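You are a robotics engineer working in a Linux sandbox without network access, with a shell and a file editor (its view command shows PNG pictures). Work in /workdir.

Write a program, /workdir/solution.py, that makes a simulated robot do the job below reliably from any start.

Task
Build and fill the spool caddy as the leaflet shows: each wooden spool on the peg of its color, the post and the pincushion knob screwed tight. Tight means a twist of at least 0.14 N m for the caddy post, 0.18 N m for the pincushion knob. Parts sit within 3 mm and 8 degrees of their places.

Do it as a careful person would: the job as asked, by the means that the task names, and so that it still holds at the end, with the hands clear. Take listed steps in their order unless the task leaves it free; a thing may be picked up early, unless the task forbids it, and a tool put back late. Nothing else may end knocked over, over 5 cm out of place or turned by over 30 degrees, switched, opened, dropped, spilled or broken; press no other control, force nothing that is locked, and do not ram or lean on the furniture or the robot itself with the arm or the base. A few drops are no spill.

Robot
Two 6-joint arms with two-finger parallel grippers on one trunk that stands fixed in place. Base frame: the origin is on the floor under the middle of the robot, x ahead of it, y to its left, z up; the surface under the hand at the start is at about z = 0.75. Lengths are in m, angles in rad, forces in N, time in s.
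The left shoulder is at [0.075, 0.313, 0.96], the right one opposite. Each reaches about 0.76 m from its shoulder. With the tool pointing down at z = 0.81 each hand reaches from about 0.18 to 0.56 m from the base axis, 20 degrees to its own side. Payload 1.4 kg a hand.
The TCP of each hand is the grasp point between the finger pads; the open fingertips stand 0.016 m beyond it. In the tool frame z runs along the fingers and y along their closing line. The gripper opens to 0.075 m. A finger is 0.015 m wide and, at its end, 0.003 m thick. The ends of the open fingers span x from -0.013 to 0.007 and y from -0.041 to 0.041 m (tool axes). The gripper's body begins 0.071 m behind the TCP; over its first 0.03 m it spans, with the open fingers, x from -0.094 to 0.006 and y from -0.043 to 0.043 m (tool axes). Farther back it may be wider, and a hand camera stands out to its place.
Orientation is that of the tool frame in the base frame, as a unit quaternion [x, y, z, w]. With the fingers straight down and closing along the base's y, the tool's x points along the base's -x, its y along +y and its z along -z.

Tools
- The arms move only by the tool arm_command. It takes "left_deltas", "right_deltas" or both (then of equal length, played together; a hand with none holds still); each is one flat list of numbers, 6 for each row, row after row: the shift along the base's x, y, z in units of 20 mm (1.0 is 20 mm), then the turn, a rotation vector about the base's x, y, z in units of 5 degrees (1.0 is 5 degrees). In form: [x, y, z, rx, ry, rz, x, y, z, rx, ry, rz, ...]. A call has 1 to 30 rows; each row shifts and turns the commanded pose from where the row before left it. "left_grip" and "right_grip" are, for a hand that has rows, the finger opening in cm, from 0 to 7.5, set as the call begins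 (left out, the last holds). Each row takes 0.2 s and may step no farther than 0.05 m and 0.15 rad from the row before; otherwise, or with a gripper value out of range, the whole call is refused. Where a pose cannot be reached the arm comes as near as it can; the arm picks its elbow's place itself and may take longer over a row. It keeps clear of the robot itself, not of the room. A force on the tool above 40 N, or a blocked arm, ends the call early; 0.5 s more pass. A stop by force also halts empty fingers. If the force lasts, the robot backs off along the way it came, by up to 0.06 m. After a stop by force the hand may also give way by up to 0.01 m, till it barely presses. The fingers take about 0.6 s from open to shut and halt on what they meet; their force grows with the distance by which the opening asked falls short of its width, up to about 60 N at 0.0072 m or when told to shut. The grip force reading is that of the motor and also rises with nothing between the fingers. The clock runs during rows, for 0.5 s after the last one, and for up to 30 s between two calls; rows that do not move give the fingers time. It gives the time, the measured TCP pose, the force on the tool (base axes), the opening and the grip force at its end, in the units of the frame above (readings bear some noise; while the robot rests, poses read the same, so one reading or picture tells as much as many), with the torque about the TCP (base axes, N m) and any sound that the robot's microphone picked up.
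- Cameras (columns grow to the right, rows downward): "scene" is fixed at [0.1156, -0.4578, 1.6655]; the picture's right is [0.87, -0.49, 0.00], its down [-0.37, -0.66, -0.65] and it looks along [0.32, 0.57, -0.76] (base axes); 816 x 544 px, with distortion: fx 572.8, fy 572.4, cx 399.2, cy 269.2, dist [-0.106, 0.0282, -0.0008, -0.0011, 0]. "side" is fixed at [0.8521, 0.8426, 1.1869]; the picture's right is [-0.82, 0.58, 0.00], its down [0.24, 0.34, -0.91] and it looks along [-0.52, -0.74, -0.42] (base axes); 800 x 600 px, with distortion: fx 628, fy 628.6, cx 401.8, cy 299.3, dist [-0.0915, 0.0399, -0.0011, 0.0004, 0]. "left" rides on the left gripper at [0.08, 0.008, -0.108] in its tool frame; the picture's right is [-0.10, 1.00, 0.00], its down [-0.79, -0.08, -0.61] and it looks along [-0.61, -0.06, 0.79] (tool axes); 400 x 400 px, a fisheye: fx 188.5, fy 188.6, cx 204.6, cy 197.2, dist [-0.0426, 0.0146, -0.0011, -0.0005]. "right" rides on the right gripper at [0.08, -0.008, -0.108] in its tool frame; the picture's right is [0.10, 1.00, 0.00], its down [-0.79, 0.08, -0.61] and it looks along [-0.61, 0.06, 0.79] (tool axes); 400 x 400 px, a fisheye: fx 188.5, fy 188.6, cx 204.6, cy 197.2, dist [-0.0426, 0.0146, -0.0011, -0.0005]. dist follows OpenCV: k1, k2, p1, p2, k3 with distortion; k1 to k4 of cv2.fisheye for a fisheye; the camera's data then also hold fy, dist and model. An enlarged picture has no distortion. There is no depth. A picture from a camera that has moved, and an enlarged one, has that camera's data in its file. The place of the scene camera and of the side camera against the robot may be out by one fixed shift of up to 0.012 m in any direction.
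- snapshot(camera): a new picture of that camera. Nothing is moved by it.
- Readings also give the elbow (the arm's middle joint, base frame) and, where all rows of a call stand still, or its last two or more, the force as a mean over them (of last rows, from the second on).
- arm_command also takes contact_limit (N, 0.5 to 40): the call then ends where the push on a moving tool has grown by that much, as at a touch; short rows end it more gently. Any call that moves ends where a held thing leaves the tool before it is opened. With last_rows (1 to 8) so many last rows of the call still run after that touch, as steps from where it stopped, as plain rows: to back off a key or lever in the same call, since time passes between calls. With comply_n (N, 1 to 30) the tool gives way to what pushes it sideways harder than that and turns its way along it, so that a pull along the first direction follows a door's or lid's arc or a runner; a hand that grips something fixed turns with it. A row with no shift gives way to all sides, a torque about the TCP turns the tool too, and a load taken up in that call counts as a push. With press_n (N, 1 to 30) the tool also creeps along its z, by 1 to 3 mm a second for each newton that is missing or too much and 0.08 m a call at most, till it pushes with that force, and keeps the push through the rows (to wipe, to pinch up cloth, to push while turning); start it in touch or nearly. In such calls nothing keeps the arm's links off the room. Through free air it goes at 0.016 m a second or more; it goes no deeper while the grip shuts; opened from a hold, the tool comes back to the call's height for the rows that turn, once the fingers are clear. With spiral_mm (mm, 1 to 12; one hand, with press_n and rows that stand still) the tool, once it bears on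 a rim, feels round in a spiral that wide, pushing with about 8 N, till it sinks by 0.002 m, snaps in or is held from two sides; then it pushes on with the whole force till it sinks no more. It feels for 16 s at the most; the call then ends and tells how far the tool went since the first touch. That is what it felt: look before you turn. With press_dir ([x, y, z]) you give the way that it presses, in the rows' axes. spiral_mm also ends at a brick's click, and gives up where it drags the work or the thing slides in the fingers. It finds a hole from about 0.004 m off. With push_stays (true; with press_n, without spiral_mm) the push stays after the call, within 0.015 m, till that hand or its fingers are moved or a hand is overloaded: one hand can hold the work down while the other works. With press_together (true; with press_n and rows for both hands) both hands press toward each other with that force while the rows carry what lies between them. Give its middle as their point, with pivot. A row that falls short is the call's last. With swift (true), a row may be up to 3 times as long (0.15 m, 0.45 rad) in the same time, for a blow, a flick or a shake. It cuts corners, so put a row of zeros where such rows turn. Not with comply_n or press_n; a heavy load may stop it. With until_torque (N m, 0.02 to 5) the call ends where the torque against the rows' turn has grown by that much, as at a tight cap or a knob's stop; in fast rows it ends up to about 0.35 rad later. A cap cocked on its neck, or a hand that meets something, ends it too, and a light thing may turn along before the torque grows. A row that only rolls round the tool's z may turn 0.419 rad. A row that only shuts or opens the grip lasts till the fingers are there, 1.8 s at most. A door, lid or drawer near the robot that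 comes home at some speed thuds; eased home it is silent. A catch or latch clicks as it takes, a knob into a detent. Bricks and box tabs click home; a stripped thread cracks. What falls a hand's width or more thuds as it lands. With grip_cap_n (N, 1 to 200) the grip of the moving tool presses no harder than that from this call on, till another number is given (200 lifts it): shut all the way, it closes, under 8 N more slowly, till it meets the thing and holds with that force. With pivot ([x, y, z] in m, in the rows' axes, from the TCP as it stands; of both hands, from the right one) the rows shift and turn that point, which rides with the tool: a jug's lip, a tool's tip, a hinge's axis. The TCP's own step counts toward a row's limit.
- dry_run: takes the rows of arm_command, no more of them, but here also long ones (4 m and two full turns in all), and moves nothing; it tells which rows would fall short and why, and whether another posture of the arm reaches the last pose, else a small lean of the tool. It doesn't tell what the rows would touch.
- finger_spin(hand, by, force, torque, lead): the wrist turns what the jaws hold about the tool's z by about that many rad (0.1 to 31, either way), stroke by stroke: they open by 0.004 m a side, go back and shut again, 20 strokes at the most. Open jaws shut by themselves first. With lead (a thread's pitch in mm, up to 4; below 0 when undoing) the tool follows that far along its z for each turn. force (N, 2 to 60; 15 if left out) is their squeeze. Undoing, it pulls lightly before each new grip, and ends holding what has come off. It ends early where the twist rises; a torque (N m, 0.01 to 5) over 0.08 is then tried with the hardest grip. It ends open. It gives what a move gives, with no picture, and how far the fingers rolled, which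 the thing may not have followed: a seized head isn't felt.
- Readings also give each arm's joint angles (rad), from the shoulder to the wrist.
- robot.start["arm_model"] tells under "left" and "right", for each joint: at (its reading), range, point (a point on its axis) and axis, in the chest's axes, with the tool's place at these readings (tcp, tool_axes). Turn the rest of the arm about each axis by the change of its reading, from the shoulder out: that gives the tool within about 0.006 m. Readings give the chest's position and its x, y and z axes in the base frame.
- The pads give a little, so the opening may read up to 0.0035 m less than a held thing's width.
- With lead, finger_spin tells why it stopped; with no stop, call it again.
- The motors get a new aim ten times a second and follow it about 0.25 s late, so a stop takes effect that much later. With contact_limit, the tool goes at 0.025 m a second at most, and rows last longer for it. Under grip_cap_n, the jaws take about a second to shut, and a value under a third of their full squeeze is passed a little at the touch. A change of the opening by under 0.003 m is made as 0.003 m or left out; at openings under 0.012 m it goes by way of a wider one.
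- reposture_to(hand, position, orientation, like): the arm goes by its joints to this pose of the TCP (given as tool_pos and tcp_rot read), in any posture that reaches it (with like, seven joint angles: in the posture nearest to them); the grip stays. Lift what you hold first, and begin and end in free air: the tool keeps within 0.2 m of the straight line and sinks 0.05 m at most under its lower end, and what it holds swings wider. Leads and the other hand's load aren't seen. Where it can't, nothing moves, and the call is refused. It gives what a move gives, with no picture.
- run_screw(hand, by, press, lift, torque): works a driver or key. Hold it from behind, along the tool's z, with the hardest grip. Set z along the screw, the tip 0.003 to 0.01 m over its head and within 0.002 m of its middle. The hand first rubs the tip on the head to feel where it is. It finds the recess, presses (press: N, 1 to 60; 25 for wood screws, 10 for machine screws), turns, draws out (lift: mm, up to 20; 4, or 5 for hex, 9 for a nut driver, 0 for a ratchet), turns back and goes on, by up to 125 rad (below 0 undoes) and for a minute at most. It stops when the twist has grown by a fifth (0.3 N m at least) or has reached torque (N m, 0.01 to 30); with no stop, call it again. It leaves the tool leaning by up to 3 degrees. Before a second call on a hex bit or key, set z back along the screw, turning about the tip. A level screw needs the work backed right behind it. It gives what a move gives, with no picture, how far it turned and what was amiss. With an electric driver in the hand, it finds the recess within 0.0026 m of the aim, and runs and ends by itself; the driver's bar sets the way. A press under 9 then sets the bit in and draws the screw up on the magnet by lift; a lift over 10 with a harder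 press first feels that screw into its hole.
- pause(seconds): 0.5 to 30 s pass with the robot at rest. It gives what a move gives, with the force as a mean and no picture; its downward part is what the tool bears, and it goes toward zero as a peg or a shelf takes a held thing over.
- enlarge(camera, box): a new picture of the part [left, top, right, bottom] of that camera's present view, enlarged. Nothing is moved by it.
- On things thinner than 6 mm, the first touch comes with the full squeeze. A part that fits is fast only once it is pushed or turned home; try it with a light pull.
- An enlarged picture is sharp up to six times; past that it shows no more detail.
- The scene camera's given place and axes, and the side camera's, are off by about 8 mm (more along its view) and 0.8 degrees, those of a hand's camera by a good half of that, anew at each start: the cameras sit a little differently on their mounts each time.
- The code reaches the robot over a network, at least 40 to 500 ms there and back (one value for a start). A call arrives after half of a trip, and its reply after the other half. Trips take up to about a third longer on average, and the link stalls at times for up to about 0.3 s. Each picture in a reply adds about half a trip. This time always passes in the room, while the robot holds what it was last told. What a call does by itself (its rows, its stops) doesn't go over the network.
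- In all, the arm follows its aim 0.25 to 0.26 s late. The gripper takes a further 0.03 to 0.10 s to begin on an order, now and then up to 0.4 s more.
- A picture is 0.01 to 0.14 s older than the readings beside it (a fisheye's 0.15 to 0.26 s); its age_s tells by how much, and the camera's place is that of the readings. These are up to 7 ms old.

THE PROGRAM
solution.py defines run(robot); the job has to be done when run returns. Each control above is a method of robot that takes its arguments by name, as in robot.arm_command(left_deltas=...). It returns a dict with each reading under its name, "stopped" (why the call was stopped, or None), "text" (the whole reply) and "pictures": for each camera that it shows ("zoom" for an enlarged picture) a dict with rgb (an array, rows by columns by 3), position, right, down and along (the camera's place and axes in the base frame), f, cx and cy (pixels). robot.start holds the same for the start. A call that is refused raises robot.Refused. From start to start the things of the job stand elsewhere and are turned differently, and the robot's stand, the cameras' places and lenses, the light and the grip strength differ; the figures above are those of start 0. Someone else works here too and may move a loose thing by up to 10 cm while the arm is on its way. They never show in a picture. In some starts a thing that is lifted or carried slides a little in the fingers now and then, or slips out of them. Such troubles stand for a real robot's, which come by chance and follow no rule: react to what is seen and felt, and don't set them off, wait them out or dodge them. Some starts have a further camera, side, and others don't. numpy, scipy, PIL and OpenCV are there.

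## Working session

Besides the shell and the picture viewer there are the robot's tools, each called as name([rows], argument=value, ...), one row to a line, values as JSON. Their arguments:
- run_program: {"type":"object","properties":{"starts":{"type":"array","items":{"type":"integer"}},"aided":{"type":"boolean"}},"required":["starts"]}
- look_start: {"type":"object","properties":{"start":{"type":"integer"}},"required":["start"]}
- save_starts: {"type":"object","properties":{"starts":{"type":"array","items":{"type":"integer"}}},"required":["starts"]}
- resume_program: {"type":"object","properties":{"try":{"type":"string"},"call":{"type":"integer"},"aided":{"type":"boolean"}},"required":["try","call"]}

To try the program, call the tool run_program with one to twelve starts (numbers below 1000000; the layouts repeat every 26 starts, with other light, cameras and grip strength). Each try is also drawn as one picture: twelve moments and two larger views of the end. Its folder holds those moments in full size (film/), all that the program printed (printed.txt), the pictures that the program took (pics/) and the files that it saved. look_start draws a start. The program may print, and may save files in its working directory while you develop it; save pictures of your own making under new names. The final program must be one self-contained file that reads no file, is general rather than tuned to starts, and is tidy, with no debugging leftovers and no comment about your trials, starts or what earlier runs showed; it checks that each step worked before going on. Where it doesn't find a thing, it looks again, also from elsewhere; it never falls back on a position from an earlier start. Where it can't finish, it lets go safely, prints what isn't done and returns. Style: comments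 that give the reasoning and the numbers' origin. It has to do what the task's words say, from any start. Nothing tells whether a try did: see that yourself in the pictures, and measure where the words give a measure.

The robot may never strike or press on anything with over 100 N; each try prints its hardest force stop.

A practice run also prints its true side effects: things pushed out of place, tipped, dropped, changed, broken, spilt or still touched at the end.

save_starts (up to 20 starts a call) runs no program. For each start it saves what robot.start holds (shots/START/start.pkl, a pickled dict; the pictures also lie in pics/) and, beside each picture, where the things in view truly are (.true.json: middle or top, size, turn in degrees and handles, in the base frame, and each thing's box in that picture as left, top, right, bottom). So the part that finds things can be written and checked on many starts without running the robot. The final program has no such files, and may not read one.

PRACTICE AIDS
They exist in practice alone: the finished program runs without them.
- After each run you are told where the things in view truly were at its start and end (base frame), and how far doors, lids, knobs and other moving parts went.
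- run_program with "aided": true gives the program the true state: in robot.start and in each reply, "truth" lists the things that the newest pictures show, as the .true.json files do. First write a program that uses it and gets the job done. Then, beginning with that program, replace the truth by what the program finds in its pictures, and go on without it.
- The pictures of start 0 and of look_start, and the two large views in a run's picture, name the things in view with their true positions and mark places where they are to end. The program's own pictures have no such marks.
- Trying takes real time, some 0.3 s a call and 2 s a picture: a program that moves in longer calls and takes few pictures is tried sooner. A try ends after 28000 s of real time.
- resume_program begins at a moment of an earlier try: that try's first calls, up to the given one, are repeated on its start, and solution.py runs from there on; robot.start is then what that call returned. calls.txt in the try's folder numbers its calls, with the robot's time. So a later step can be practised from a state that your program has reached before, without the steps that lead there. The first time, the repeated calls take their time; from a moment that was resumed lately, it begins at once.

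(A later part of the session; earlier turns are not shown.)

```bash
cd /workdir && ls && wc -l src/*.py && cat src/10_geometry.py src/40_arm.py
```

```text
bak
build.py
cal.pkl
cal2.pkl
cal3.pkl
cal4.pkl
cmds.py
colours.pkl
colours.py
dev
dump.py
e1.py
edit.py
ev.py
exp
fake.py
fingcal.py
l1.txt
l2.txt
lab.py
lab2.py
lay.py
leaf.py
leaf2.py
lf
lib.py
mont.py
partcal.py
partcal2.py
partobs.pkl
pics
pics.py
pk.py
pk2.py
rec
replay.py
rp.py
runs
shapecal.py
shapefit.py
shots
show.py
solution.py
src
start0
state_cal4.pkl
stiff.py
sy
t1.py
t10.py
t11.py
t12.py
t13.py
t14.py
t15.py
t16.py
t17.py
t18.py
t19.py
t2.py
t20.py
t21.py
t22.py
t23.py
t24.py
t25.py
t26.py
t27.py
t28.py
t29.py
t3.py
t30.py
t31.py
t32.py
t33.py
t34.py
t35.py
t36.py
t37.py
t38.py
t39.py
t4.py
t40.py
t41.py
t42.py
t43.py
t44.py
t45.py
t46.py
t47.py
t5.py
t6.py
t7.py
t8.py
t9.py
v
views.py
   123 src/10_geometry.py
   207 src/20_shapes.py
   199 src/30_vision.py
   193 src/35_finding.py
   239 src/40_arm.py
    41 src/45_calibration.py
   133 src/50_rig.py
   170 src/55_world.py
   340 src/60_planning.py
   275 src/65_lookout.py
   367 src/70_job.py
  2287 total
from contextlib import suppress
from dataclasses import dataclass, replace
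from functools import cached_property
from itertools import combinations_with_replacement, islice, product

import cv2
import numpy as np
from scipy.optimize import least_squares
from scipy.spatial.transform import Rotation

MM = 0.001
DEG = np.pi / 180
UP = np.array([0.0, 0.0, 1.0])
TABLE = 0.75        # height of the table top, from the task


class Trouble(Exception):
    """A step did not work out; the caller looks again and retries, or gives up."""


# ---------------------------------------------------------------------------------------------
# Poses: 4 x 4 matrices in the robot's base frame. Most helpers also take stacks of them.
# ---------------------------------------------------------------------------------------------

def pose(rotation=np.eye(3), position=(0.0, 0.0, 0.0)):
    rotation, position = np.asarray(rotation), np.asarray(position)
    T = np.zeros(np.broadcast_shapes(rotation.shape[:-2], position.shape[:-1]) + (4, 4))
    T[..., :3, :3], T[..., :3, 3], T[..., 3, 3] = rotation, position, 1.0
    return T


def shift(x=0.0, y=0.0, z=0.0):
    return pose(position=np.stack(np.broadcast_arrays(x, y, z), -1))


def turn(axis, angle):
    """Rotation about the x, y or z axis (0, 1, 2)."""
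    T = pose(position=np.zeros(np.shape(angle) + (3,)))
    i, j = (axis + 1) % 3, (axis + 2) % 3
    T[..., i, i] = T[..., j, j] = np.cos(angle)
    T[..., j, i], T[..., i, j] = np.sin(angle), -np.sin(angle)
    return T


def inverse(T):
    back = np.swapaxes(T[..., :3, :3], -1, -2)
    return pose(back, -(back @ T[..., :3, 3:])[..., 0])


def carry(T, points):
    """Points (n x 3) given in the frame T, in the frame that T is given in."""
    return points @ np.swapaxes(T[..., :3, :3], -1, -2) + T[..., None, :3, 3]


def nudged(T, step):
    """T shifted by step[:3] and turned about its own origin by the rotation vector step[3:]."""
    spin = Rotation.from_rotvec(step[..., 3:].reshape(-1, 3)).as_matrix().reshape(step.shape[:-1] + (3, 3))
    return pose(spin @ T[..., :3, :3], T[..., :3, 3] + step[..., :3])


def between(A, B):
    """The step that nudges A to B."""
    move, spin = B[..., :3, 3] - A[..., :3, 3], B[..., :3, :3] @ np.swapaxes(A[..., :3, :3], -1, -2)
    return np.concatenate([move, Rotation.from_matrix(spin.reshape(-1, 3, 3)).as_rotvec().reshape(move.shape)], -1)


def length(v):
    return np.linalg.norm(v, axis=-1)


def unit(v):
    return v / (length(v)[..., None] + 1e-12)


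def wrap(angle, period=2 * np.pi):
    return (angle + period / 2) % period - period / 2


def yaw_of(T):
    return np.arctan2(T[..., 1, 0], T[..., 0, 0])


def tilt_of(T):
    return np.arccos(np.clip(T[..., 2, 2], -1, 1))


def heading_of(v):
    return np.arctan2(v[..., 1], v[..., 0])


def on_table(T):
    """T set level on the table; its place and yaw stay."""
    return shift(*T[:2, 3], TABLE) @ turn(2, yaw_of(T))


def lowered(T, eye, by):
    """T moved along the line of sight from eye till it is lower by so much."""
    sight = T[:3, 3] - eye
    return pose(position=sight * by / max(-sight[2], 0.01)) @ T


def about(point, T):
    """The motion T, made about this point in place of the origin."""
    return pose(position=point) @ T @ pose(position=-point)


def grid(*axes):
    """All combinations of the given values, as one flat array for each."""
    return [values.ravel() for values in np.meshgrid(*axes, indexing='ij')]


def ball(centre, radius):
    """Points that span a ball."""
    return centre + radius * np.r_[np.eye(3), -np.eye(3)]


def tool_facing(heading, pitch):
    """Fingers closing level, and leaning by pitch from straight down toward heading.

    The hand camera is then on the side away from heading.
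    """
    return turn(2, heading) @ turn(1, np.pi - np.asarray(pitch))


# ---------------------------------------------------------------------------------------------
# The arms. Lengths are those of robot.start["arm_model"]. Joints are counted alike for both
# arms: yaw, three pitches, wrist yaw and roll, all zero with the upper arm upright and the
# forearm and fingers pointing ahead.
# ---------------------------------------------------------------------------------------------

SHOULDER_OUT, UPPER_ARM, FOREARM, WRIST_LINK = 0.02, 0.264, (0.245, 0.06), 0.0741
WRIST_TO_TOOL = shift(x=0.1662, z=-0.044) @ turn(1, np.pi / 2)
# The arm's ranges less a margin. The elbow stays 18 degrees short of straight: near full
# stretch the robot's own solver hunts, and the hand wanders by centimetres.
JOINT_LOW = np.array([-1.9, -1.45, -1.02, -1.47, -1.35, -1.98])
JOINT_HIGH = np.array([1.9, 1.98, 1.35, 1.47, 1.35, 1.98])
# Friction and play make a joint stop short, by an amount that repeats only if it always arrives
# slowly and from the same side. So exact moves begin at this offset from their goal: about 13 mm
# above it, with the sideways shifts of shoulder and wrist cancelling.
LEAD_IN = np.array([0.012, -0.028, -0.012, 0.032, -0.03, 0.024])
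# Commands less readings at rest (rad): a joint droops by DROOP for each N m of load, and friction stops it
# short by FRICTION, and by DRAG more for each N m. Eased along, it goes in jerks of JERK.
DROOP, FRICTION = np.array([0, 0.3, 0.95, 1, 9, 0]) * 1e-3, np.array([6.5, 8.4, 5, 10.3, 11.4, 11.5]) * 1e-3
DRAG, JERK = np.array([0, 1.46, 2, 7.8, 11, 0]) * 1e-3, np.array([3, 5, 6, 13, 7, 10]) * 1e-3

# The motors act as springs (N m/rad); with these figures the force read is the force asked, to 2 N.
STIFFNESS = np.array([80.0, 80.0, 80.0, 10.0, 10.0, 10.0])
# How far the links usually give for each N m, and half the play of each gear (rad).
USUAL_SAG, PLAY = np.array([0, 0.75, 1.4, 5.5, 7.0, 0]) * 1e-3, np.array([3.0, 1.3, 0.4, 0.7, 1.9, 1.0]) * 1e-3
PAD = shift(z=0.010)        # the middle of what the pads bear on, in the tool frame
WIDEST = 0.075


def finger_balls(opening):
    """The fingers as balls (x, y, z, radius) in the tool frame that follow their outline, in clusters of eight."""
    z, across, outer = grid([16, 12, 7, 2, -4, -12, -21, -32, -44, -57, -69], np.linspace(0, 1, 4), [0, 1])
    flare = np.interp(z, [-57, -20.9, 12.15, 16], [-93, -34.7, -8.9, 3])
    thickness = np.interp(z, [-57, -40.9, -12.4, 14.1, 16], [24, 19.4, 7.8, 3, 2])
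    fingers = both_fingers(np.c_[6 + across * (flare - 6), outer * thickness, z] * MM, opening)
    return np.c_[np.vstack(fingers), np.tile(np.clip(0.06 * (2 - z), 0, 4), 2) * MM]


def hand_balls(opening):
    """The whole hand. Its body is as the task gives it; the camera is a 20 mm cube on a stalk, to one side or the other."""
    z, around = grid([-95, -135], np.arange(8) * np.pi / 4)
    body = np.c_[-44 + 28 * np.cos(around), 28 * np.sin(around), z, 24 + 0 * z]
    y, corner = grid([-12, 0, 12], np.arange(4) * np.pi / 2 - 7 * DEG)
    camera = np.c_[82.4 + 7 * np.cos(corner), y, -111.2 + 7 * np.sin(corner), 6.5 + 0 * y]
    stalk, wrist = np.linspace((68, 0, -124, 10), (30, 0, -136, 10), 4), np.linspace((-44, 0, -166, 45), (-44, 0, -240, 45), 8)
    return np.r_[finger_balls(opening), np.r_[body, camera, stalk, wrist] * MM]


def links(q, mount):
    """Frames of the six joints, then the tool's pose."""
    q = np.moveaxis(q, -1, 0)
    steps = (turn(2, q[0]), shift(x=SHOULDER_OUT) @ turn(1, q[1]), shift(z=UPPER_ARM) @ turn(1, q[2]),
             shift(x=FOREARM[0], z=FOREARM[1]) @ turn(1, q[3]), shift(x=WRIST_LINK) @ turn(2, q[4]),
             turn(0, q[5]), WRIST_TO_TOOL)
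    frames = [pose(position=mount)]
    for step in steps:
        frames.append(frames[-1] @ step)
    return frames[1:]


def joints_for(T, mount):
    """Joints that put the tool at T with the elbow up; a straight elbow where T is out of reach."""
    wrist = T @ inverse(WRIST_TO_TOOL)
    x, y, z = np.moveaxis(wrist[..., :3, 3] - mount, -1, 0)
    yaw = np.arctan2(y, x)
    wrist = turn(2, -yaw) @ wrist
    side, pitch = np.arcsin(np.clip(wrist[..., 1, 0], -1, 1)), np.arctan2(-wrist[..., 2, 0], wrist[..., 0, 0])
    wrist = turn(2, -side) @ turn(1, -pitch) @ wrist
    x, z = np.hypot(x, y) - SHOULDER_OUT - WRIST_LINK * np.cos(pitch), z + WRIST_LINK * np.sin(pitch)
    span, forearm = np.hypot(x, z), np.hypot(*FOREARM)
    shoulder = np.arctan2(x, z) - np.arccos(np.clip((span ** 2 + UPPER_ARM ** 2 - forearm ** 2) / (2 * span * UPPER_ARM), -1, 1))
    both = np.arctan2(FOREARM[1], FOREARM[0]) - np.arctan2(z - UPPER_ARM * np.cos(shoulder), x - UPPER_ARM * np.sin(shoulder))
    return np.stack([yaw, shoulder, both - shoulder, wrap(pitch - both), side,
                     np.arctan2(wrist[..., 2, 1], wrist[..., 1, 1])], -1)


def gravity_load(q):
    """Torque of the arm's weight on each joint (N m), from rough masses; only its trend matters."""
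    frames = links(q, np.zeros(3))
    places = [frame[..., :3, 3] for frame in frames]
    lumps = [(1.47, (places[1] + places[2]) / 2), (0.98, (places[2] + places[3]) / 2), (0.47, (places[3] + places[4]) / 2),
             (0.4, places[4]), (0.7, carry(frames[6], np.array([[-0.03, 0, -0.09]]))[..., 0, :])]
    load = np.zeros(np.shape(q))
    for joint, axis in ((1, 1), (2, 1), (3, 1), (4, 2), (5, 0)):
        moment = sum(mass * np.cross(place - places[joint], -9.81 * UP) for mass, place in lumps[joint - 1:])
        load[..., joint] = (moment * frames[joint][..., :3, axis]).sum(-1)
    return load


def lead(q, way):
    """How far a command has to be ahead of the joints q to move them this way (1 or -1), or to leave them at ease (0)."""
    load = gravity_load(q)
    return way * (FRICTION + DRAG * np.abs(load)) - DROOP * load


def camera_pose(picture):
    axes = np.array([picture['right'], picture['down'], picture['along']], float).T
    return pose(Rotation.from_matrix(axes).as_matrix(), picture['position'])


class Arm:
    """One arm: what its motors read, how its links truly stand, and what it was last told.

    A joint truly stands at reading + offset + sag * load - PLAY * way, where way, from -1 to 1, tells
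    which flank of the gear bears. The whole arm stands a little askew. Calibration finds these figures.
    """

    def __init__(self, name, start):
        self.name, self.side = name, 1 if name == 'left' else -1
        self.mount = np.array([0.06, 0.3 * self.side, 0.96])
        self.offset, self.sag, self.askew = np.zeros(6), USUAL_SAG, np.eye(4)
        self.way = np.ones(6)
        self.note(start)
        self.told, self.goal = self.read(self.q), self.q
        self.camera_read = inverse(self.told) @ camera_pose(start['pictures'][name])
        self.camera = self.camera_read      # its true place on the hand, once that is measured
        self.grip = self.opening
        # At home the hand is drawn back and high, out of the other's way, and its camera overlooks the table.
        home = pose(position=self.mount) @ turn(2, 0.45 * self.side) @ shift(0.24, 0, 0.08)
        self.home = joints_for(home @ tool_facing(-0.9 * self.side, 28 * DEG), self.mount)

    def note(self, reply):
        rotation = Rotation.from_quat(reply[self.name + '_tcp_rot']).as_matrix()
        self.q = joints_for(pose(rotation, reply[self.name + '_tool_pos']), self.mount)
        self.opening, self.force, self.moment = (np.array(reply[self.name + key]) for key in ('_opening', '_force', '_moment'))

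    def read(self, q):
        return links(q, self.mount)[-1]

    def bent(self, q):
        return q + self.offset + self.sag * gravity_load(q)

    def true(self, q):
        return self.askew @ self.read(self.bent(q))

    @property
    def now(self):
        """The reading with the play taken out: what goals are given in."""
        return self.q - PLAY * self.way

    @property
    def tool(self):
        return self.true(self.now)

    @property
    def holding(self):
        """Whether something keeps the fingers from where they were told to go."""
        return self.opening > self.grip + 0.0025

    def solve(self, T):
        q = joints_for(inverse(self.askew) @ T, self.mount) - self.offset
        return q - self.sag * gravity_load(q)

    def margin(self, q):
        """How far (rad) the tightest joint is inside its range."""
        return np.minimum(q - JOINT_LOW, JOINT_HIGH - q).min(-1)

    def motion(self, q, point):
        """How a point that rides with the tool shifts and turns for each joint (6 joints x 6)."""
        rider = inverse(self.true(q)) @ pose(position=point)
        return between(self.true(q) @ rider, self.true(q + 1e-4 * np.eye(6)) @ rider) / 1e-4

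    def slant(self, point):
        """The way that a riding point takes when the shoulder alone lifts it, for each metre of height."""
        way = self.motion(self.now, point)[1, :3]
        return way / way[2]

    def share(self, point, step, exact):
        """Changes of the joints that come nearest to this step of a riding point, each part as exact as given."""
        effect = self.motion(self.now, point).T / exact[:, None]
        return np.linalg.solve(effect.T @ effect + np.eye(6) / 0.04 ** 2, effect.T @ (step / exact))

    def pushing(self, q, point, force):
        """The joints q, overdrawn so that the springs push with this force at a riding point."""
        return q + self.motion(q, point)[:, :3] @ force / STIFFNESS

    def hulls(self):
        """Convex pieces that hold the arm as it stands, fingers first."""
        frames = self.askew @ np.array(links(self.bent(self.now), self.mount))
        root = np.array([(7, 27, -59), (7, 20, -71), (7, 0, -71), (-96, 0, -71), (-96, 0, -57), (-96, 20, -57)]) * MM
        pieces = [carry(frames[6], finger) for finger in both_fingers(np.r_[FINGER, root], self.opening)]
        around = np.arange(16) * np.pi / 4
        body = np.c_[-0.044 + 0.052 * np.cos(around), 0.052 * np.sin(around), np.repeat([-0.071, -0.19], 8)]
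        camera = np.r_[ball(self.camera[:3, 3], 0.025), ball(-0.11 * UP, 0.015)]
        joints = [ball(frame[:3, 3], 0.065) for frame in frames[[0, 2, 3, 4]]]
        return pieces + [np.r_[a, b] for a, b in zip(joints, joints[1:])] + [carry(frames[6], body), carry(frames[6], camera)]

    def line(self, T, speed=0.08, start=None):
        """Goals, one a row (0.2 s), that take the tool straight to T."""
        begin = self.true(self.goal) if start is None else start
        step = between(begin, T)
        count = int(max(length(step[:3]) / speed, length(step[3:]) / (5 * speed)) / 0.2) + 1
        return self.solve(nudged(begin, np.arange(1, count + 1)[:, None] / count * step))

    def sweep(self, q, start=None):
        """Goals that take the joints evenly to q, at the pace that a row allows."""
        begin = self.goal if start is None else start
        tools = self.read(np.linspace(begin, q, 21))
        steps = between(tools[:-1], tools[1:])
        count = int(20 * max(length(steps[:, :3]).max() / 0.036, length(steps[:, 3:]).max() / 0.115)) + 1
        return np.linspace(begin, q, count + 1)[1:]

    def led(self, goals):
        """Joint commands for these goals: each joint is led by its friction and play."""
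        path = np.vstack([self.goal, goals])
        commands, self.way = [], np.where(self.way < 0, -1.0, 1.0)
        for i, q in enumerate(goals):
            # A joint is turned round only for a motion that is worth it.
            ahead = path[i + 1:i + 6] - path[i]
            back = ((q - path[i]) * self.way < 0) & ((ahead * self.way).min(0) < -0.001)
            self.way = np.where(back, -self.way, self.way)
            commands.append(q + self.way * PLAY + lead(q, self.way))
        self.goal = goals[-1]
        return commands

    def rows(self, commands):
        """The rows of arm_command that lead through these joint commands, from the last one on."""
        rows = []
        for T in self.read(np.array(commands)):
            step = between(self.told, T)
            count = int(max(length(step[:3]) / 0.049, length(step[3:]) / 0.147)) + 1
            # The robot rounds each row to four places; unless that is allowed for, its command drifts off ours.
            rows += [np.round(step / count, 4)] * count
            self.told = nudged(self.told, count * rows[-1])
        return np.array(rows) / np.repeat([0.02, 5 * DEG], 3)

    def trim(self, miss, rates):
        """The change of up to three joints that takes most off a miss; rates tell what each joint does to it."""
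        best = miss @ miss, np.zeros(6)
        for joints in combinations_with_replacement((0, 2, 3, 4, 5), 3):
            free = np.isin(np.arange(6), joints)
            change = -np.linalg.pinv(rates.T * free) @ miss
            change = free * np.sign(change) * np.maximum(np.abs(change), 0.7 * JERK)
            # Jerks scatter the outcome, and so does the play of a joint that is turned round.
            left = np.r_[miss + change @ rates, free * (0.3 * JERK + 0.5 * PLAY * (change * self.way < 0)) * length(rates)]
            best = min(best, (left @ left, change), key=lambda option: option[0])
        return best[1]
```

```bash
cd /workdir && cat src/60_planning.py
```

```text
# ---------------------------------------------------------------------------------------------
# Planning: many hand poses are tried in thought, and the least strained and cramped one is taken.
# Costs are in points: about 1 for a plain move, above 4 for an awkward one, inf for none.
# ---------------------------------------------------------------------------------------------

HOVER = 0.045       # the hand looks from this high above a grasp: the fingertips clear a spool's top
LET_GO = 0.009      # how much wider than a part the fingers open to leave it
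HEADINGS = np.arange(0, 360, 10) * DEG

# How the hand may lean at a grip point, and the cost of each. The flatter it lies, the farther it reaches, but
# the less its pads pass a part's middle: 5 mm at 60 degrees. A shorter grip squirts the part out, so it aims deeper.
PITCHES = np.r_[np.arange(-45, 46, 5), np.arange(48, 67, 2)] * DEG
LEANS = shift(x=1.5 * MM * (PITCHES > 44 * DEG)) @ tool_facing(0, PITCHES) @ inverse(PAD)
LEAN_COSTS = 3 * np.maximum(PITCHES - 50 * DEG, 0)


@dataclass
class Grasp:
    arm: Arm
    tool: np.ndarray
    held: np.ndarray        # the part's pose in the tool frame
    width: float
    opening: float
    cost: float

    @property
    def foot(self):
        """Where the held part's foot is now, going by the readings."""
        return (self.arm.tool @ self.held)[:3, 3]


@dataclass
class Step:
    """Carry a part to goal, which is a seat's pose or a free spot; or first turn the caddy clockwise by spin."""
    part: Thing
    grasp: Grasp
    goal: np.ndarray
    cost: float
    seat: Seat = None
    spin: float = 0.0


def ways_to_take(kind, T):
    """Families of grasps with level fingers: (tools, the part's poses once gripped, widths, costs, girth)."""
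    shape, middle, tilt, leaning = kind.shape, kind.shape.middle(T), tilt_of(T), heading_of(T[:3, 2])
    heights, widths, costs = np.array(kind.grips).T * [[MM], [MM], [1]]
    girth, grips, leans = kind.girth * MM, np.arange(len(heights)), np.arange(len(LEANS))
    if tilt < 15 * DEG:
        grip, heading, lean = grid(grips, HEADINGS, leans)
        turned = shape.placed(middle, heading)
        yield (turned @ shift(z=heights[grip]) @ LEANS[lean], T if kind is TIER_KIND else turned,
               widths[grip], costs[grip] + LEAN_COSTS[lean], girth)
        return
    flat = abs(tilt - np.pi / 2) < 12 * DEG
    grip, end, back, lean = grid(grips, [0, 1][:1 + kind.either_end], [0, np.pi], leans)
    lying = shape.placed(middle, leaning + np.pi * end, np.where(end, np.pi - tilt, tilt))
    points = (lying @ shift(z=heights[grip]))[:, :3, 3]
    # A part may be taken askew: it swings into line as the fingers close. One that leans on something may topple then.
    for skew in np.array([0, -15, 15, -30, 30, -45, 45]) * DEG:
        yield (pose(position=points) @ turn(2, leaning + back + skew) @ LEANS[lean], about(points, turn(2, skew)) @ lying, widths[grip],
               costs[grip] + LEAN_COSTS[lean] + (3 if flat else 6) * abs(skew), girth / np.cos(skew) + min(shape.height, 0.03) * abs(np.tan(skew)))
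    if flat and kind.either_end:
        # It may also be taken by its two ends.
        side, skew, lean = grid([-np.pi / 2, np.pi / 2], np.array([0, -15, 15]) * DEG, leans)
        yield (pose(position=middle + 0.002 * UP) @ turn(2, leaning + side + skew) @ LEANS[lean], about(middle, turn(2, skew)) @ T,
               shape.height + 0 * side, 0.5 + LEAN_COSTS[lean] + 3 * abs(skew), shape.height + 0.2 * girth)


class Planner:
    def __init__(self, world, arms):
        self.world, self.arms = world, arms
        self.dice, self.whim = np.random.default_rng(0), 0.0        # after a failure, whim brings other grasps up
        self.barred = []        # tool poses at which a grasp has failed
        self.slack = 0.0        # the hand's balls are generous; where nothing else works they may overlap things by this much

    def solids(self, arm, *without):
        """The world's solids and the other hand, at home; the robot keeps its hands well apart."""
        other = next(other for other in self.arms if other is not arm)
        return self.world.solids(*without) + [(other.true(other.home) @ shift(-0.02, 0, -0.11), (0.13, 0.15))]

    def strain(self, arm, tools):
        """Cost of the postures. Near a joint's end or with a twisted wrist the arm is least exact."""
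        costs = np.full(len(tools), np.inf)
        near = np.nonzero(arm.margin(joints_for(tools, arm.mount)) > -0.15)[0]
        q = arm.solve(tools[near])
        margin = np.minimum(arm.margin(q), arm.margin(arm.solve(shift(z=HOVER) @ tools[near])))
        costs[near] = np.where(margin > 0.02, 1.5 * np.clip(1 - margin / 0.25, 0, 1) ** 2 + np.abs(q[:, 4:]) @ [0.4, 0.15], np.inf)
        return costs

    def cramp(self, tools, opening, solids, own=(), slack=0.0):
        """Cost of coming straight down to these poses: each solid nearer than 9 mm counts; own only bar the way."""
        rises = np.array([0, 0.012, 0.026, HOVER])
        poses = (shift(z=rises)[:, None] @ tools).reshape(-1, 4, 4)
        gap = gaps(poses, hand_balls(opening), [*own, *solids], 9 * MM).reshape(len(rises), len(tools), -1).min(0)
        ground = np.array([len(half) == 3 and T[2, 2] > 0.99 for T, half in solids])
        costs = (1 - gap[:, len(own):] / (9 * MM)) ** 2 @ np.where(ground, 0.3, 2.5)
        gap[:, len(own):] += self.slack + slack
        return np.where(gap.min(1) > 0.5 * MM, costs, np.inf)

    def blindness(self, arm, tools, points, solids):
        """Cost of the camera's view of these points: how many stretches of the sight line are barred."""
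        eyes = (tools @ arm.camera)[:, :3, 3]
        line = eyes[:, None] + np.linspace(0.2, 0.85, 8)[:, None] * (points - eyes)[:, None]
        return 1.5 * np.any([distances(line, solid).min(1) < 2 * MM for solid in solids], 0)

    def grasps(self, part, T):
        """For each arm and each way that the part can sit in its hand, the best grasp at T."""
        best = {}
        for arm in self.arms:
            solids, own = self.solids(arm, part), solids_of(part.kind, T)
            for tools, gripped, widths, liking, girth in ways_to_take(part.kind, T):
                helds, costs = inverse(tools) @ gripped, self.strain(arm, tools) + liking + self.whim * self.dice.random(len(tools))
                for failed in self.barred:
                    costs += 2.0 * ((length((tools - failed)[:, :3, 3]) < 0.02) & (length((tools - failed)[:, :3, 2]) < 25 * DEG))
                able = np.nonzero(costs < np.inf)[0]
                if not len(able):
                    continue
                # The fingers flare toward the palm, where they could catch a neighbour as they shut.
                shut = gaps(tools[able], finger_balls(widths.min()), [solid for solid in solids if len(solid[1]) == 2], MM).min(1)
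                costs[able] += np.where(shut + self.slack > 0, 0, np.inf)
                costs[able] += 0.5 * self.blindness(arm, shift(z=HOVER) @ tools[able], part.kind.shape.middle(T), solids)
                # The hand comes down within 2 mm; less room than 7 mm a side is a last resort.
                for room, dislike in ((0.014, 0.0), (0.007, 1.5)):
                    opening = min(girth + room, WIDEST)
                    for i, cost in zip(able, costs[able] + dislike + self.cramp(tools[able], opening, solids, own)):
                        key = arm, np.round(helds[i] * 300).astype(int).tobytes()
                        if cost < (best[key].cost if key in best else np.inf):
                            best[key] = Grasp(arm, tools[i], helds[i], widths[i], opening, cost)
        return list(best.values())

    def adjusted(self, part, grasp, before):
        """The grasp, planned for the part at before, moved along to where it now is; None if that will not do."""
        if part.T is None:
            return None
        arm, middle, axis = grasp.arm, part.kind.shape.middle(before), part.T[:3, 2]
        axis = -axis if part.kind.either_end and axis @ before[:3, 2] < 0 else axis
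        swing = (wrap(yaw_of(part.T) - yaw_of(before), np.pi / 2) if part.kind is TIER_KIND
                 else heading_of(axis) - heading_of(before[:3, 2]) if tilt_of(before) > 15 * DEG else 0.0)
        tools = (pose(position=part.middle) @ turn(2, swing) @ pose(position=-middle) @ grasp.tool)[None]
        cost = self.strain(arm, tools) + self.cramp(tools, grasp.opening, self.solids(arm, part), solids_of(part.kind, part.T), MM)
        alike = length(part.middle - middle) < 0.012 and axis @ before[:3, 2] > np.cos(10 * DEG)
        return replace(grasp, tool=tools[0], cost=0.0) if alike and cost[0] < grasp.cost + 1.5 else None

    def carrying(self, part, grasps, goal, seat=None, yaws=HEADINGS, slack=0.0):
        """The best step that sets the part down at goal, turned about the vertical by one of yaws; or None."""
        yaws = np.arange(4) * np.pi / 2 if seat and part.kind is TIER_KIND else np.array(yaws)
        goals, best = about(part.kind.shape.middle(goal), turn(2, yaws)) @ goal, None
        for arm in self.arms:
            own = [grasp for grasp in grasps if grasp.arm is arm]
            if not own:
                continue
            which, yaw = grid(np.arange(len(own)), np.arange(len(yaws)))
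            tools = goals[yaw] @ inverse(np.array([grasp.held for grasp in own]))[which]
            costs = self.strain(arm, tools) + np.array([grasp.cost for grasp in own])[which] + self.whim * self.dice.random(len(tools))
            if seat:
                # At a pitch near 40 degrees the camera has the best view of part and peg; past 52 it sees the host edge on.
                pitch = np.arctan2(-tools[:, 2, 0], -tools[:, 2, 2])
                costs += 1.2 * np.abs(pitch - 40 * DEG) + 8 * np.maximum(pitch - 52 * DEG, 0)
                # A nearly straight arm cannot be jogged finely toward or away from its shoulder.
                costs += 6 * np.clip(1 - (arm.solve(tools)[:, 2] - JOINT_LOW[2]) / 0.4, 0, 1) ** 2
            solids, order = self.solids(arm, part), np.argsort(costs)
            for batch in np.array_split(order, len(order) // 100 + 1):
                batch = batch[costs[batch] < (best.cost if best else np.inf)]
                if not len(batch):
                    break
                opening = max(own[k].width for k in which[batch]) + LET_GO
                totals = costs[batch] + self.cramp(tools[batch], opening, solids, slack=slack)
                if seat:
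                    lift = (seat.peg + 0.004) * UP
                    totals += self.blindness(arm, pose(position=lift) @ tools[batch], goal[:3, 3] + lift, solids)
                if totals.min() < (best.cost if best else np.inf):
                    i = batch[totals.argmin()]
                    best = Step(part, own[which[i]], goals[yaw[i]], totals.min(), seat)
        return best

    def seating(self, part, grasps, limit):
        """The step that seats the part for less than limit, if need be after a turn of the caddy; or None."""
        world = self.world
        base, seats = world.base.T, world.free_seats(part)
        turnable = world.post.tight and length(seats[0].T[:2, 3]) > 0 and grasps
        for spin in np.arange(0, 360 if turnable else 1, 45) * DEG:
            world.follow(world.base, base @ turn(2, -spin))
            steps = [self.carrying(part, grasps, seat.pose, seat) for seat in seats]
            world.follow(world.base, base)
            step = min(filter(None, steps), key=lambda step: step.cost, default=None)
            if step and step.cost < limit:
                step.spin = spin
                return step
        return None

    def spots(self, part, heading=0.0, tilt=0.0):
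        """Poses at which a part turned like this can rest on flat, free ground, nearest to the base first."""
        world, shape = self.world, part.kind.shape
        points = np.stack(grid(np.arange(0.24, 0.7, 0.04), np.arange(-0.48, 0.6, 0.04), [TABLE]), -1)
        points = points[np.argsort(length(points - world.base.T[:3, 3]))]
        body = carry(shape.placed(np.zeros(3), heading, tilt), shape.rims)
        outlines = points[:, None] + body * [1, 1, 0] + 0.008 * unit(body * [1, 1, 0])
        ground = world.ground(outlines)
        room = np.min([distances(outlines + 0.024 * UP, solid).min(1) for solid in world.solids(part) if len(solid[1]) == 2], 0)
        # The leaflet stands about 0.45 m from the front edge of a table of 1.2 by 0.75 m, square to it and in its middle.
        back, aside, _ = np.moveaxis(carry(inverse(world.leaflet), outlines), -1, 0)
        free = (back > -0.46) & (np.abs(aside) < 0.48) & ((back < -0.02) | (np.abs(aside) > 0.24))
        fit = free.all(1) & (np.ptp(ground, axis=1) == 0) & (room > 0.022)
        points[:, 2] = ground[:, 0] - body[:, 2].min()
        return shape.placed(points[fit], heading, tilt)

    def staging(self, part, grasps, goals, onward, yaws=HEADINGS):
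        """The best step to one of the first few resting poses that will do, counting the cost that onward finds from there."""
        steps = filter(None, (self.carrying(part, grasps, goal, yaws=yaws) for goal in goals))
        rated = (replace(step, cost=step.cost + onward(step.goal)) for step in islice(steps, 30))
        return min(islice((step for step in rated if step.cost < np.inf), 5), key=lambda step: step.cost, default=None)

    def seating_cost(self, part, T, limit):
        step = self.seating(part, self.grasps(part, T), limit)
        return step.cost + step.spin if step else np.inf

    def fetching(self, part, grasps, limit):
        """For a part that lies beyond a grasp that stands it up: the step that lays it down better."""
        def onward(T):
            middle = part.kind.shape.middle(T)
            raising = self.carrying(part, self.grasps(part, T), shift(*middle[:2], self.world.ground(middle)))
            return min(self.seating_cost(part, T, limit), raising.cost + 3 if raising else np.inf)

        goals = np.concatenate([self.spots(part, heading, np.pi / 2) for heading in HEADINGS[::3]])
        # Close to an arm the hand can lean back as well as forward. Chance mixes places and headings.
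        away = np.min([length((goals[:, :3, 3] - arm.mount)[:, :2]) for arm in self.arms], 0)
        return self.staging(part, grasps, goals[np.argsort(away + 0.2 * self.dice.random(len(goals)))], onward, [0.0])

    def next_step(self, part, limit):
        """The next step toward the part's seat: straight there, or by way of a spot where it is taken anew."""
        grasps = self.grasps(part, part.T)
        for limit in (limit, 2 * limit, np.inf) if grasps else ():
            good = [grasp for grasp in grasps if grasp.cost < limit]
            step = (self.seating(part, good, limit)
                    or self.staging(part, good, self.spots(part), lambda T: self.seating_cost(part, T, limit))
                    or tilt_of(part.T) > 15 * DEG and self.fetching(part, good, limit))
            if step:
                return step
        return None

    def aside(self, part, grasps, clear_of):
        """The step that just sets the part down on a free spot away from clear_of, standing if it can; or None."""
        for tilt in 0.0, np.pi / 2:
            goals = self.spots(part, tilt=tilt)
            step = self.staging(part, grasps, goals[length(goals[:, :3, 3] - clear_of) > 0.15], lambda T: 0.0)
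            if step:
                return step
        return None

    def clearing(self, part):
        """The step that takes away a loose part which keeps the hand from this one; or None."""
        others = [(other, other.T) for other in self.world.loose(part.middle, 0.22) if other is not part]
        culprit = None
        for other, _ in others[:4]:
            other.T = None
            if self.next_step(part, 8):
                culprit = other
                break
        for other, T in others:
            other.T = T
        return culprit and self.aside(culprit, self.grasps(culprit, culprit.T), part.middle)

    def stands(self, arm, count):
        """Joint settings, as unlike as can be, from which the hand's camera sees the base; the nearest first."""
        middle = self.world.base.T[:3, 3] + 0.02 * UP
        heading, pitch, distance, high, wide = self.dice.uniform(
            [-100 * DEG, -30 * DEG, 0.26, 0.1, -0.3], [100 * DEG, 45 * DEG, 0.48, 0.5, 0.3], (4000, 5)).T
        cameras = tool_facing(heading_of(middle - arm.mount) + heading, pitch) @ arm.camera
        sight = (cameras[:, :3, :3] @ unit(np.c_[wide, -high, np.ones_like(wide)])[..., None])[..., 0]
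        q = arm.solve(pose(cameras[:, :3, :3], middle - distance[:, None] * sight) @ inverse(arm.camera))
        q = q[(arm.margin(q) > 0.05) & (np.abs(q[:, 4:]) < [0.9, 1.5]).all(1)]
        # An arm that is not yet calibrated may be 3 cm off, and parts that are not yet found may stand 12 cm tall.
        tools, solids = arm.true(q), self.solids(arm, self.world.base) + [(shift(z=TABLE), (2.0, 2.0, 0.085))]
        q = q[(gaps(tools, hand_balls(WIDEST), solids, 0.06).min(1) == 0.06) & (self.blindness(arm, tools, middle, solids[:-1]) == 0)]
        if len(q) < count:
            raise Trouble(f'the {arm.name} hand has no room to look round')
        chosen = [q[np.abs(q - q.mean(0)).sum(1).argmin()]]
        while len(chosen) < count:
            chosen.append(q[length((q[:, None] - chosen) * [2, 1.5, 1.5, 1, 1, 0.5]).min(1).argmax()])
        ordered = [arm.goal]
        while chosen:
            ordered.append(chosen.pop(int(np.abs(chosen - ordered[-1]).max(1).argmin())))
        return ordered[1:]

    def turning(self, part):
        """The best grasp for turning a seated part clockwise, and how far one stroke from it can go."""
        kind, best = part.kind, (np.inf, None, 0.0)
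        for arm in self.arms:
            for (height, width, cost), pitch in product(np.array(kind.grips) * [MM, MM, 1], np.arange(30, 56, 5) * DEG):
                tools = pose(position=part.T[:3, 3] + height * UP) @ tool_facing(HEADINGS, pitch) @ inverse(PAD)
                costs = self.strain(arm, tools) + cost
                able, opening = costs < np.inf, kind.girth * MM + 0.018
                if able.any():
                    costs[able] += self.cramp(tools[able], opening, self.solids(arm, part), solids_of(kind, part.T))
                for count in range(3, 12):
                    strokes = np.array([np.roll(costs, k) for k in range(count + 1)])
                    # Long strokes save time; the thickest grip passes on the most torque.
                    totals = strokes.max(0) + 22 / count - 300 * width
                    i = totals.argmin()
                    if totals[i] < best[0]:
                        best = totals[i], Grasp(arm, tools[i], inverse(tools[i]) @ part.T, width, opening, totals[i]), count * 10 * DEG
        if best[1] is None:
            raise Trouble(f'no hand can turn the {kind.name}')
        return best[1:]

    def route(self, arm, T, load=None, floor=None):
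        """Goals that take the hand, and its load (part, pose in the hand), up, across and down to T."""
        balls = np.r_[hand_balls(arm.opening), finger_balls(arm.grip)]
        solids = self.solids(arm, *load[:1]) if load else self.solids(arm)
        if load:
            balls = np.r_[balls, balls_of(load[0].kind, load[1])]
        if floor:
            solids.append((shift(z=floor - 0.5), (2.0, 2.0, 0.5)))
        ends, best = np.array([arm.true(arm.goal), T]), (np.inf, None)
        for hump, rise, pull in product([0, 0.2, 0.4], [0, 0.03, 0.06, 0.1, 0.15, 0.22], [0, 0.06, 0.15]):
            detour = 4 * (rise + pull) + 3 * hump
            if detour > best[0]:
                continue
            # Both ends are raised above the lower one's level, and drawn in toward the shoulder.
            lifts = np.maximum(ends[:, 2, 3].min() + rise - ends[:, 2, 3], 0)
            tops = pose(position=lifts[:, None] * UP - pull * unit((ends[:, :3, 3] - arm.mount) * [1, 1, 0])) @ ends
            up, down = arm.line(tops[0], 0.12), arm.line(T, 0.12, tops[1])
            # In between, the shoulder may lift by hump (rad), which asks nothing of a wrist that is at its end.
            across = arm.sweep(arm.solve(tops[1]), up[-1])
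            across[:, 1] -= hump * np.sin(np.linspace(0, np.pi, len(across) + 1)[1:])
            goals = np.r_[up, across, down]
            if arm.margin(goals).min() < min(arm.margin(arm.goal), 0) - 0.03:
                continue
            # The arm trails and cuts corners by up to 15 mm. Only at the very ends is it as exact as planned.
            poses = arm.true(np.linspace(np.r_[[arm.goal], goals[:-1]], goals, 3, axis=1)[:, 1:].reshape(-1, 6))
            wanted = np.minimum(0.6 * length(between(poses[:, None], ends) * np.repeat([1, 0.1], 3)).min(1) - 2 * MM, 0.025)
            short = np.maximum(wanted[:, None] - gaps(poses, balls, solids, 0.025), 0).max(0)
            cost = ((short / 0.012) ** 2).sum() + detour
            if cost < best[0]:
                best = cost, goals, short.max()
        if best[1] is None or best[2] > 0.025:
            raise Trouble(f'the {arm.name} hand has no clear way')
        return best[1]
```

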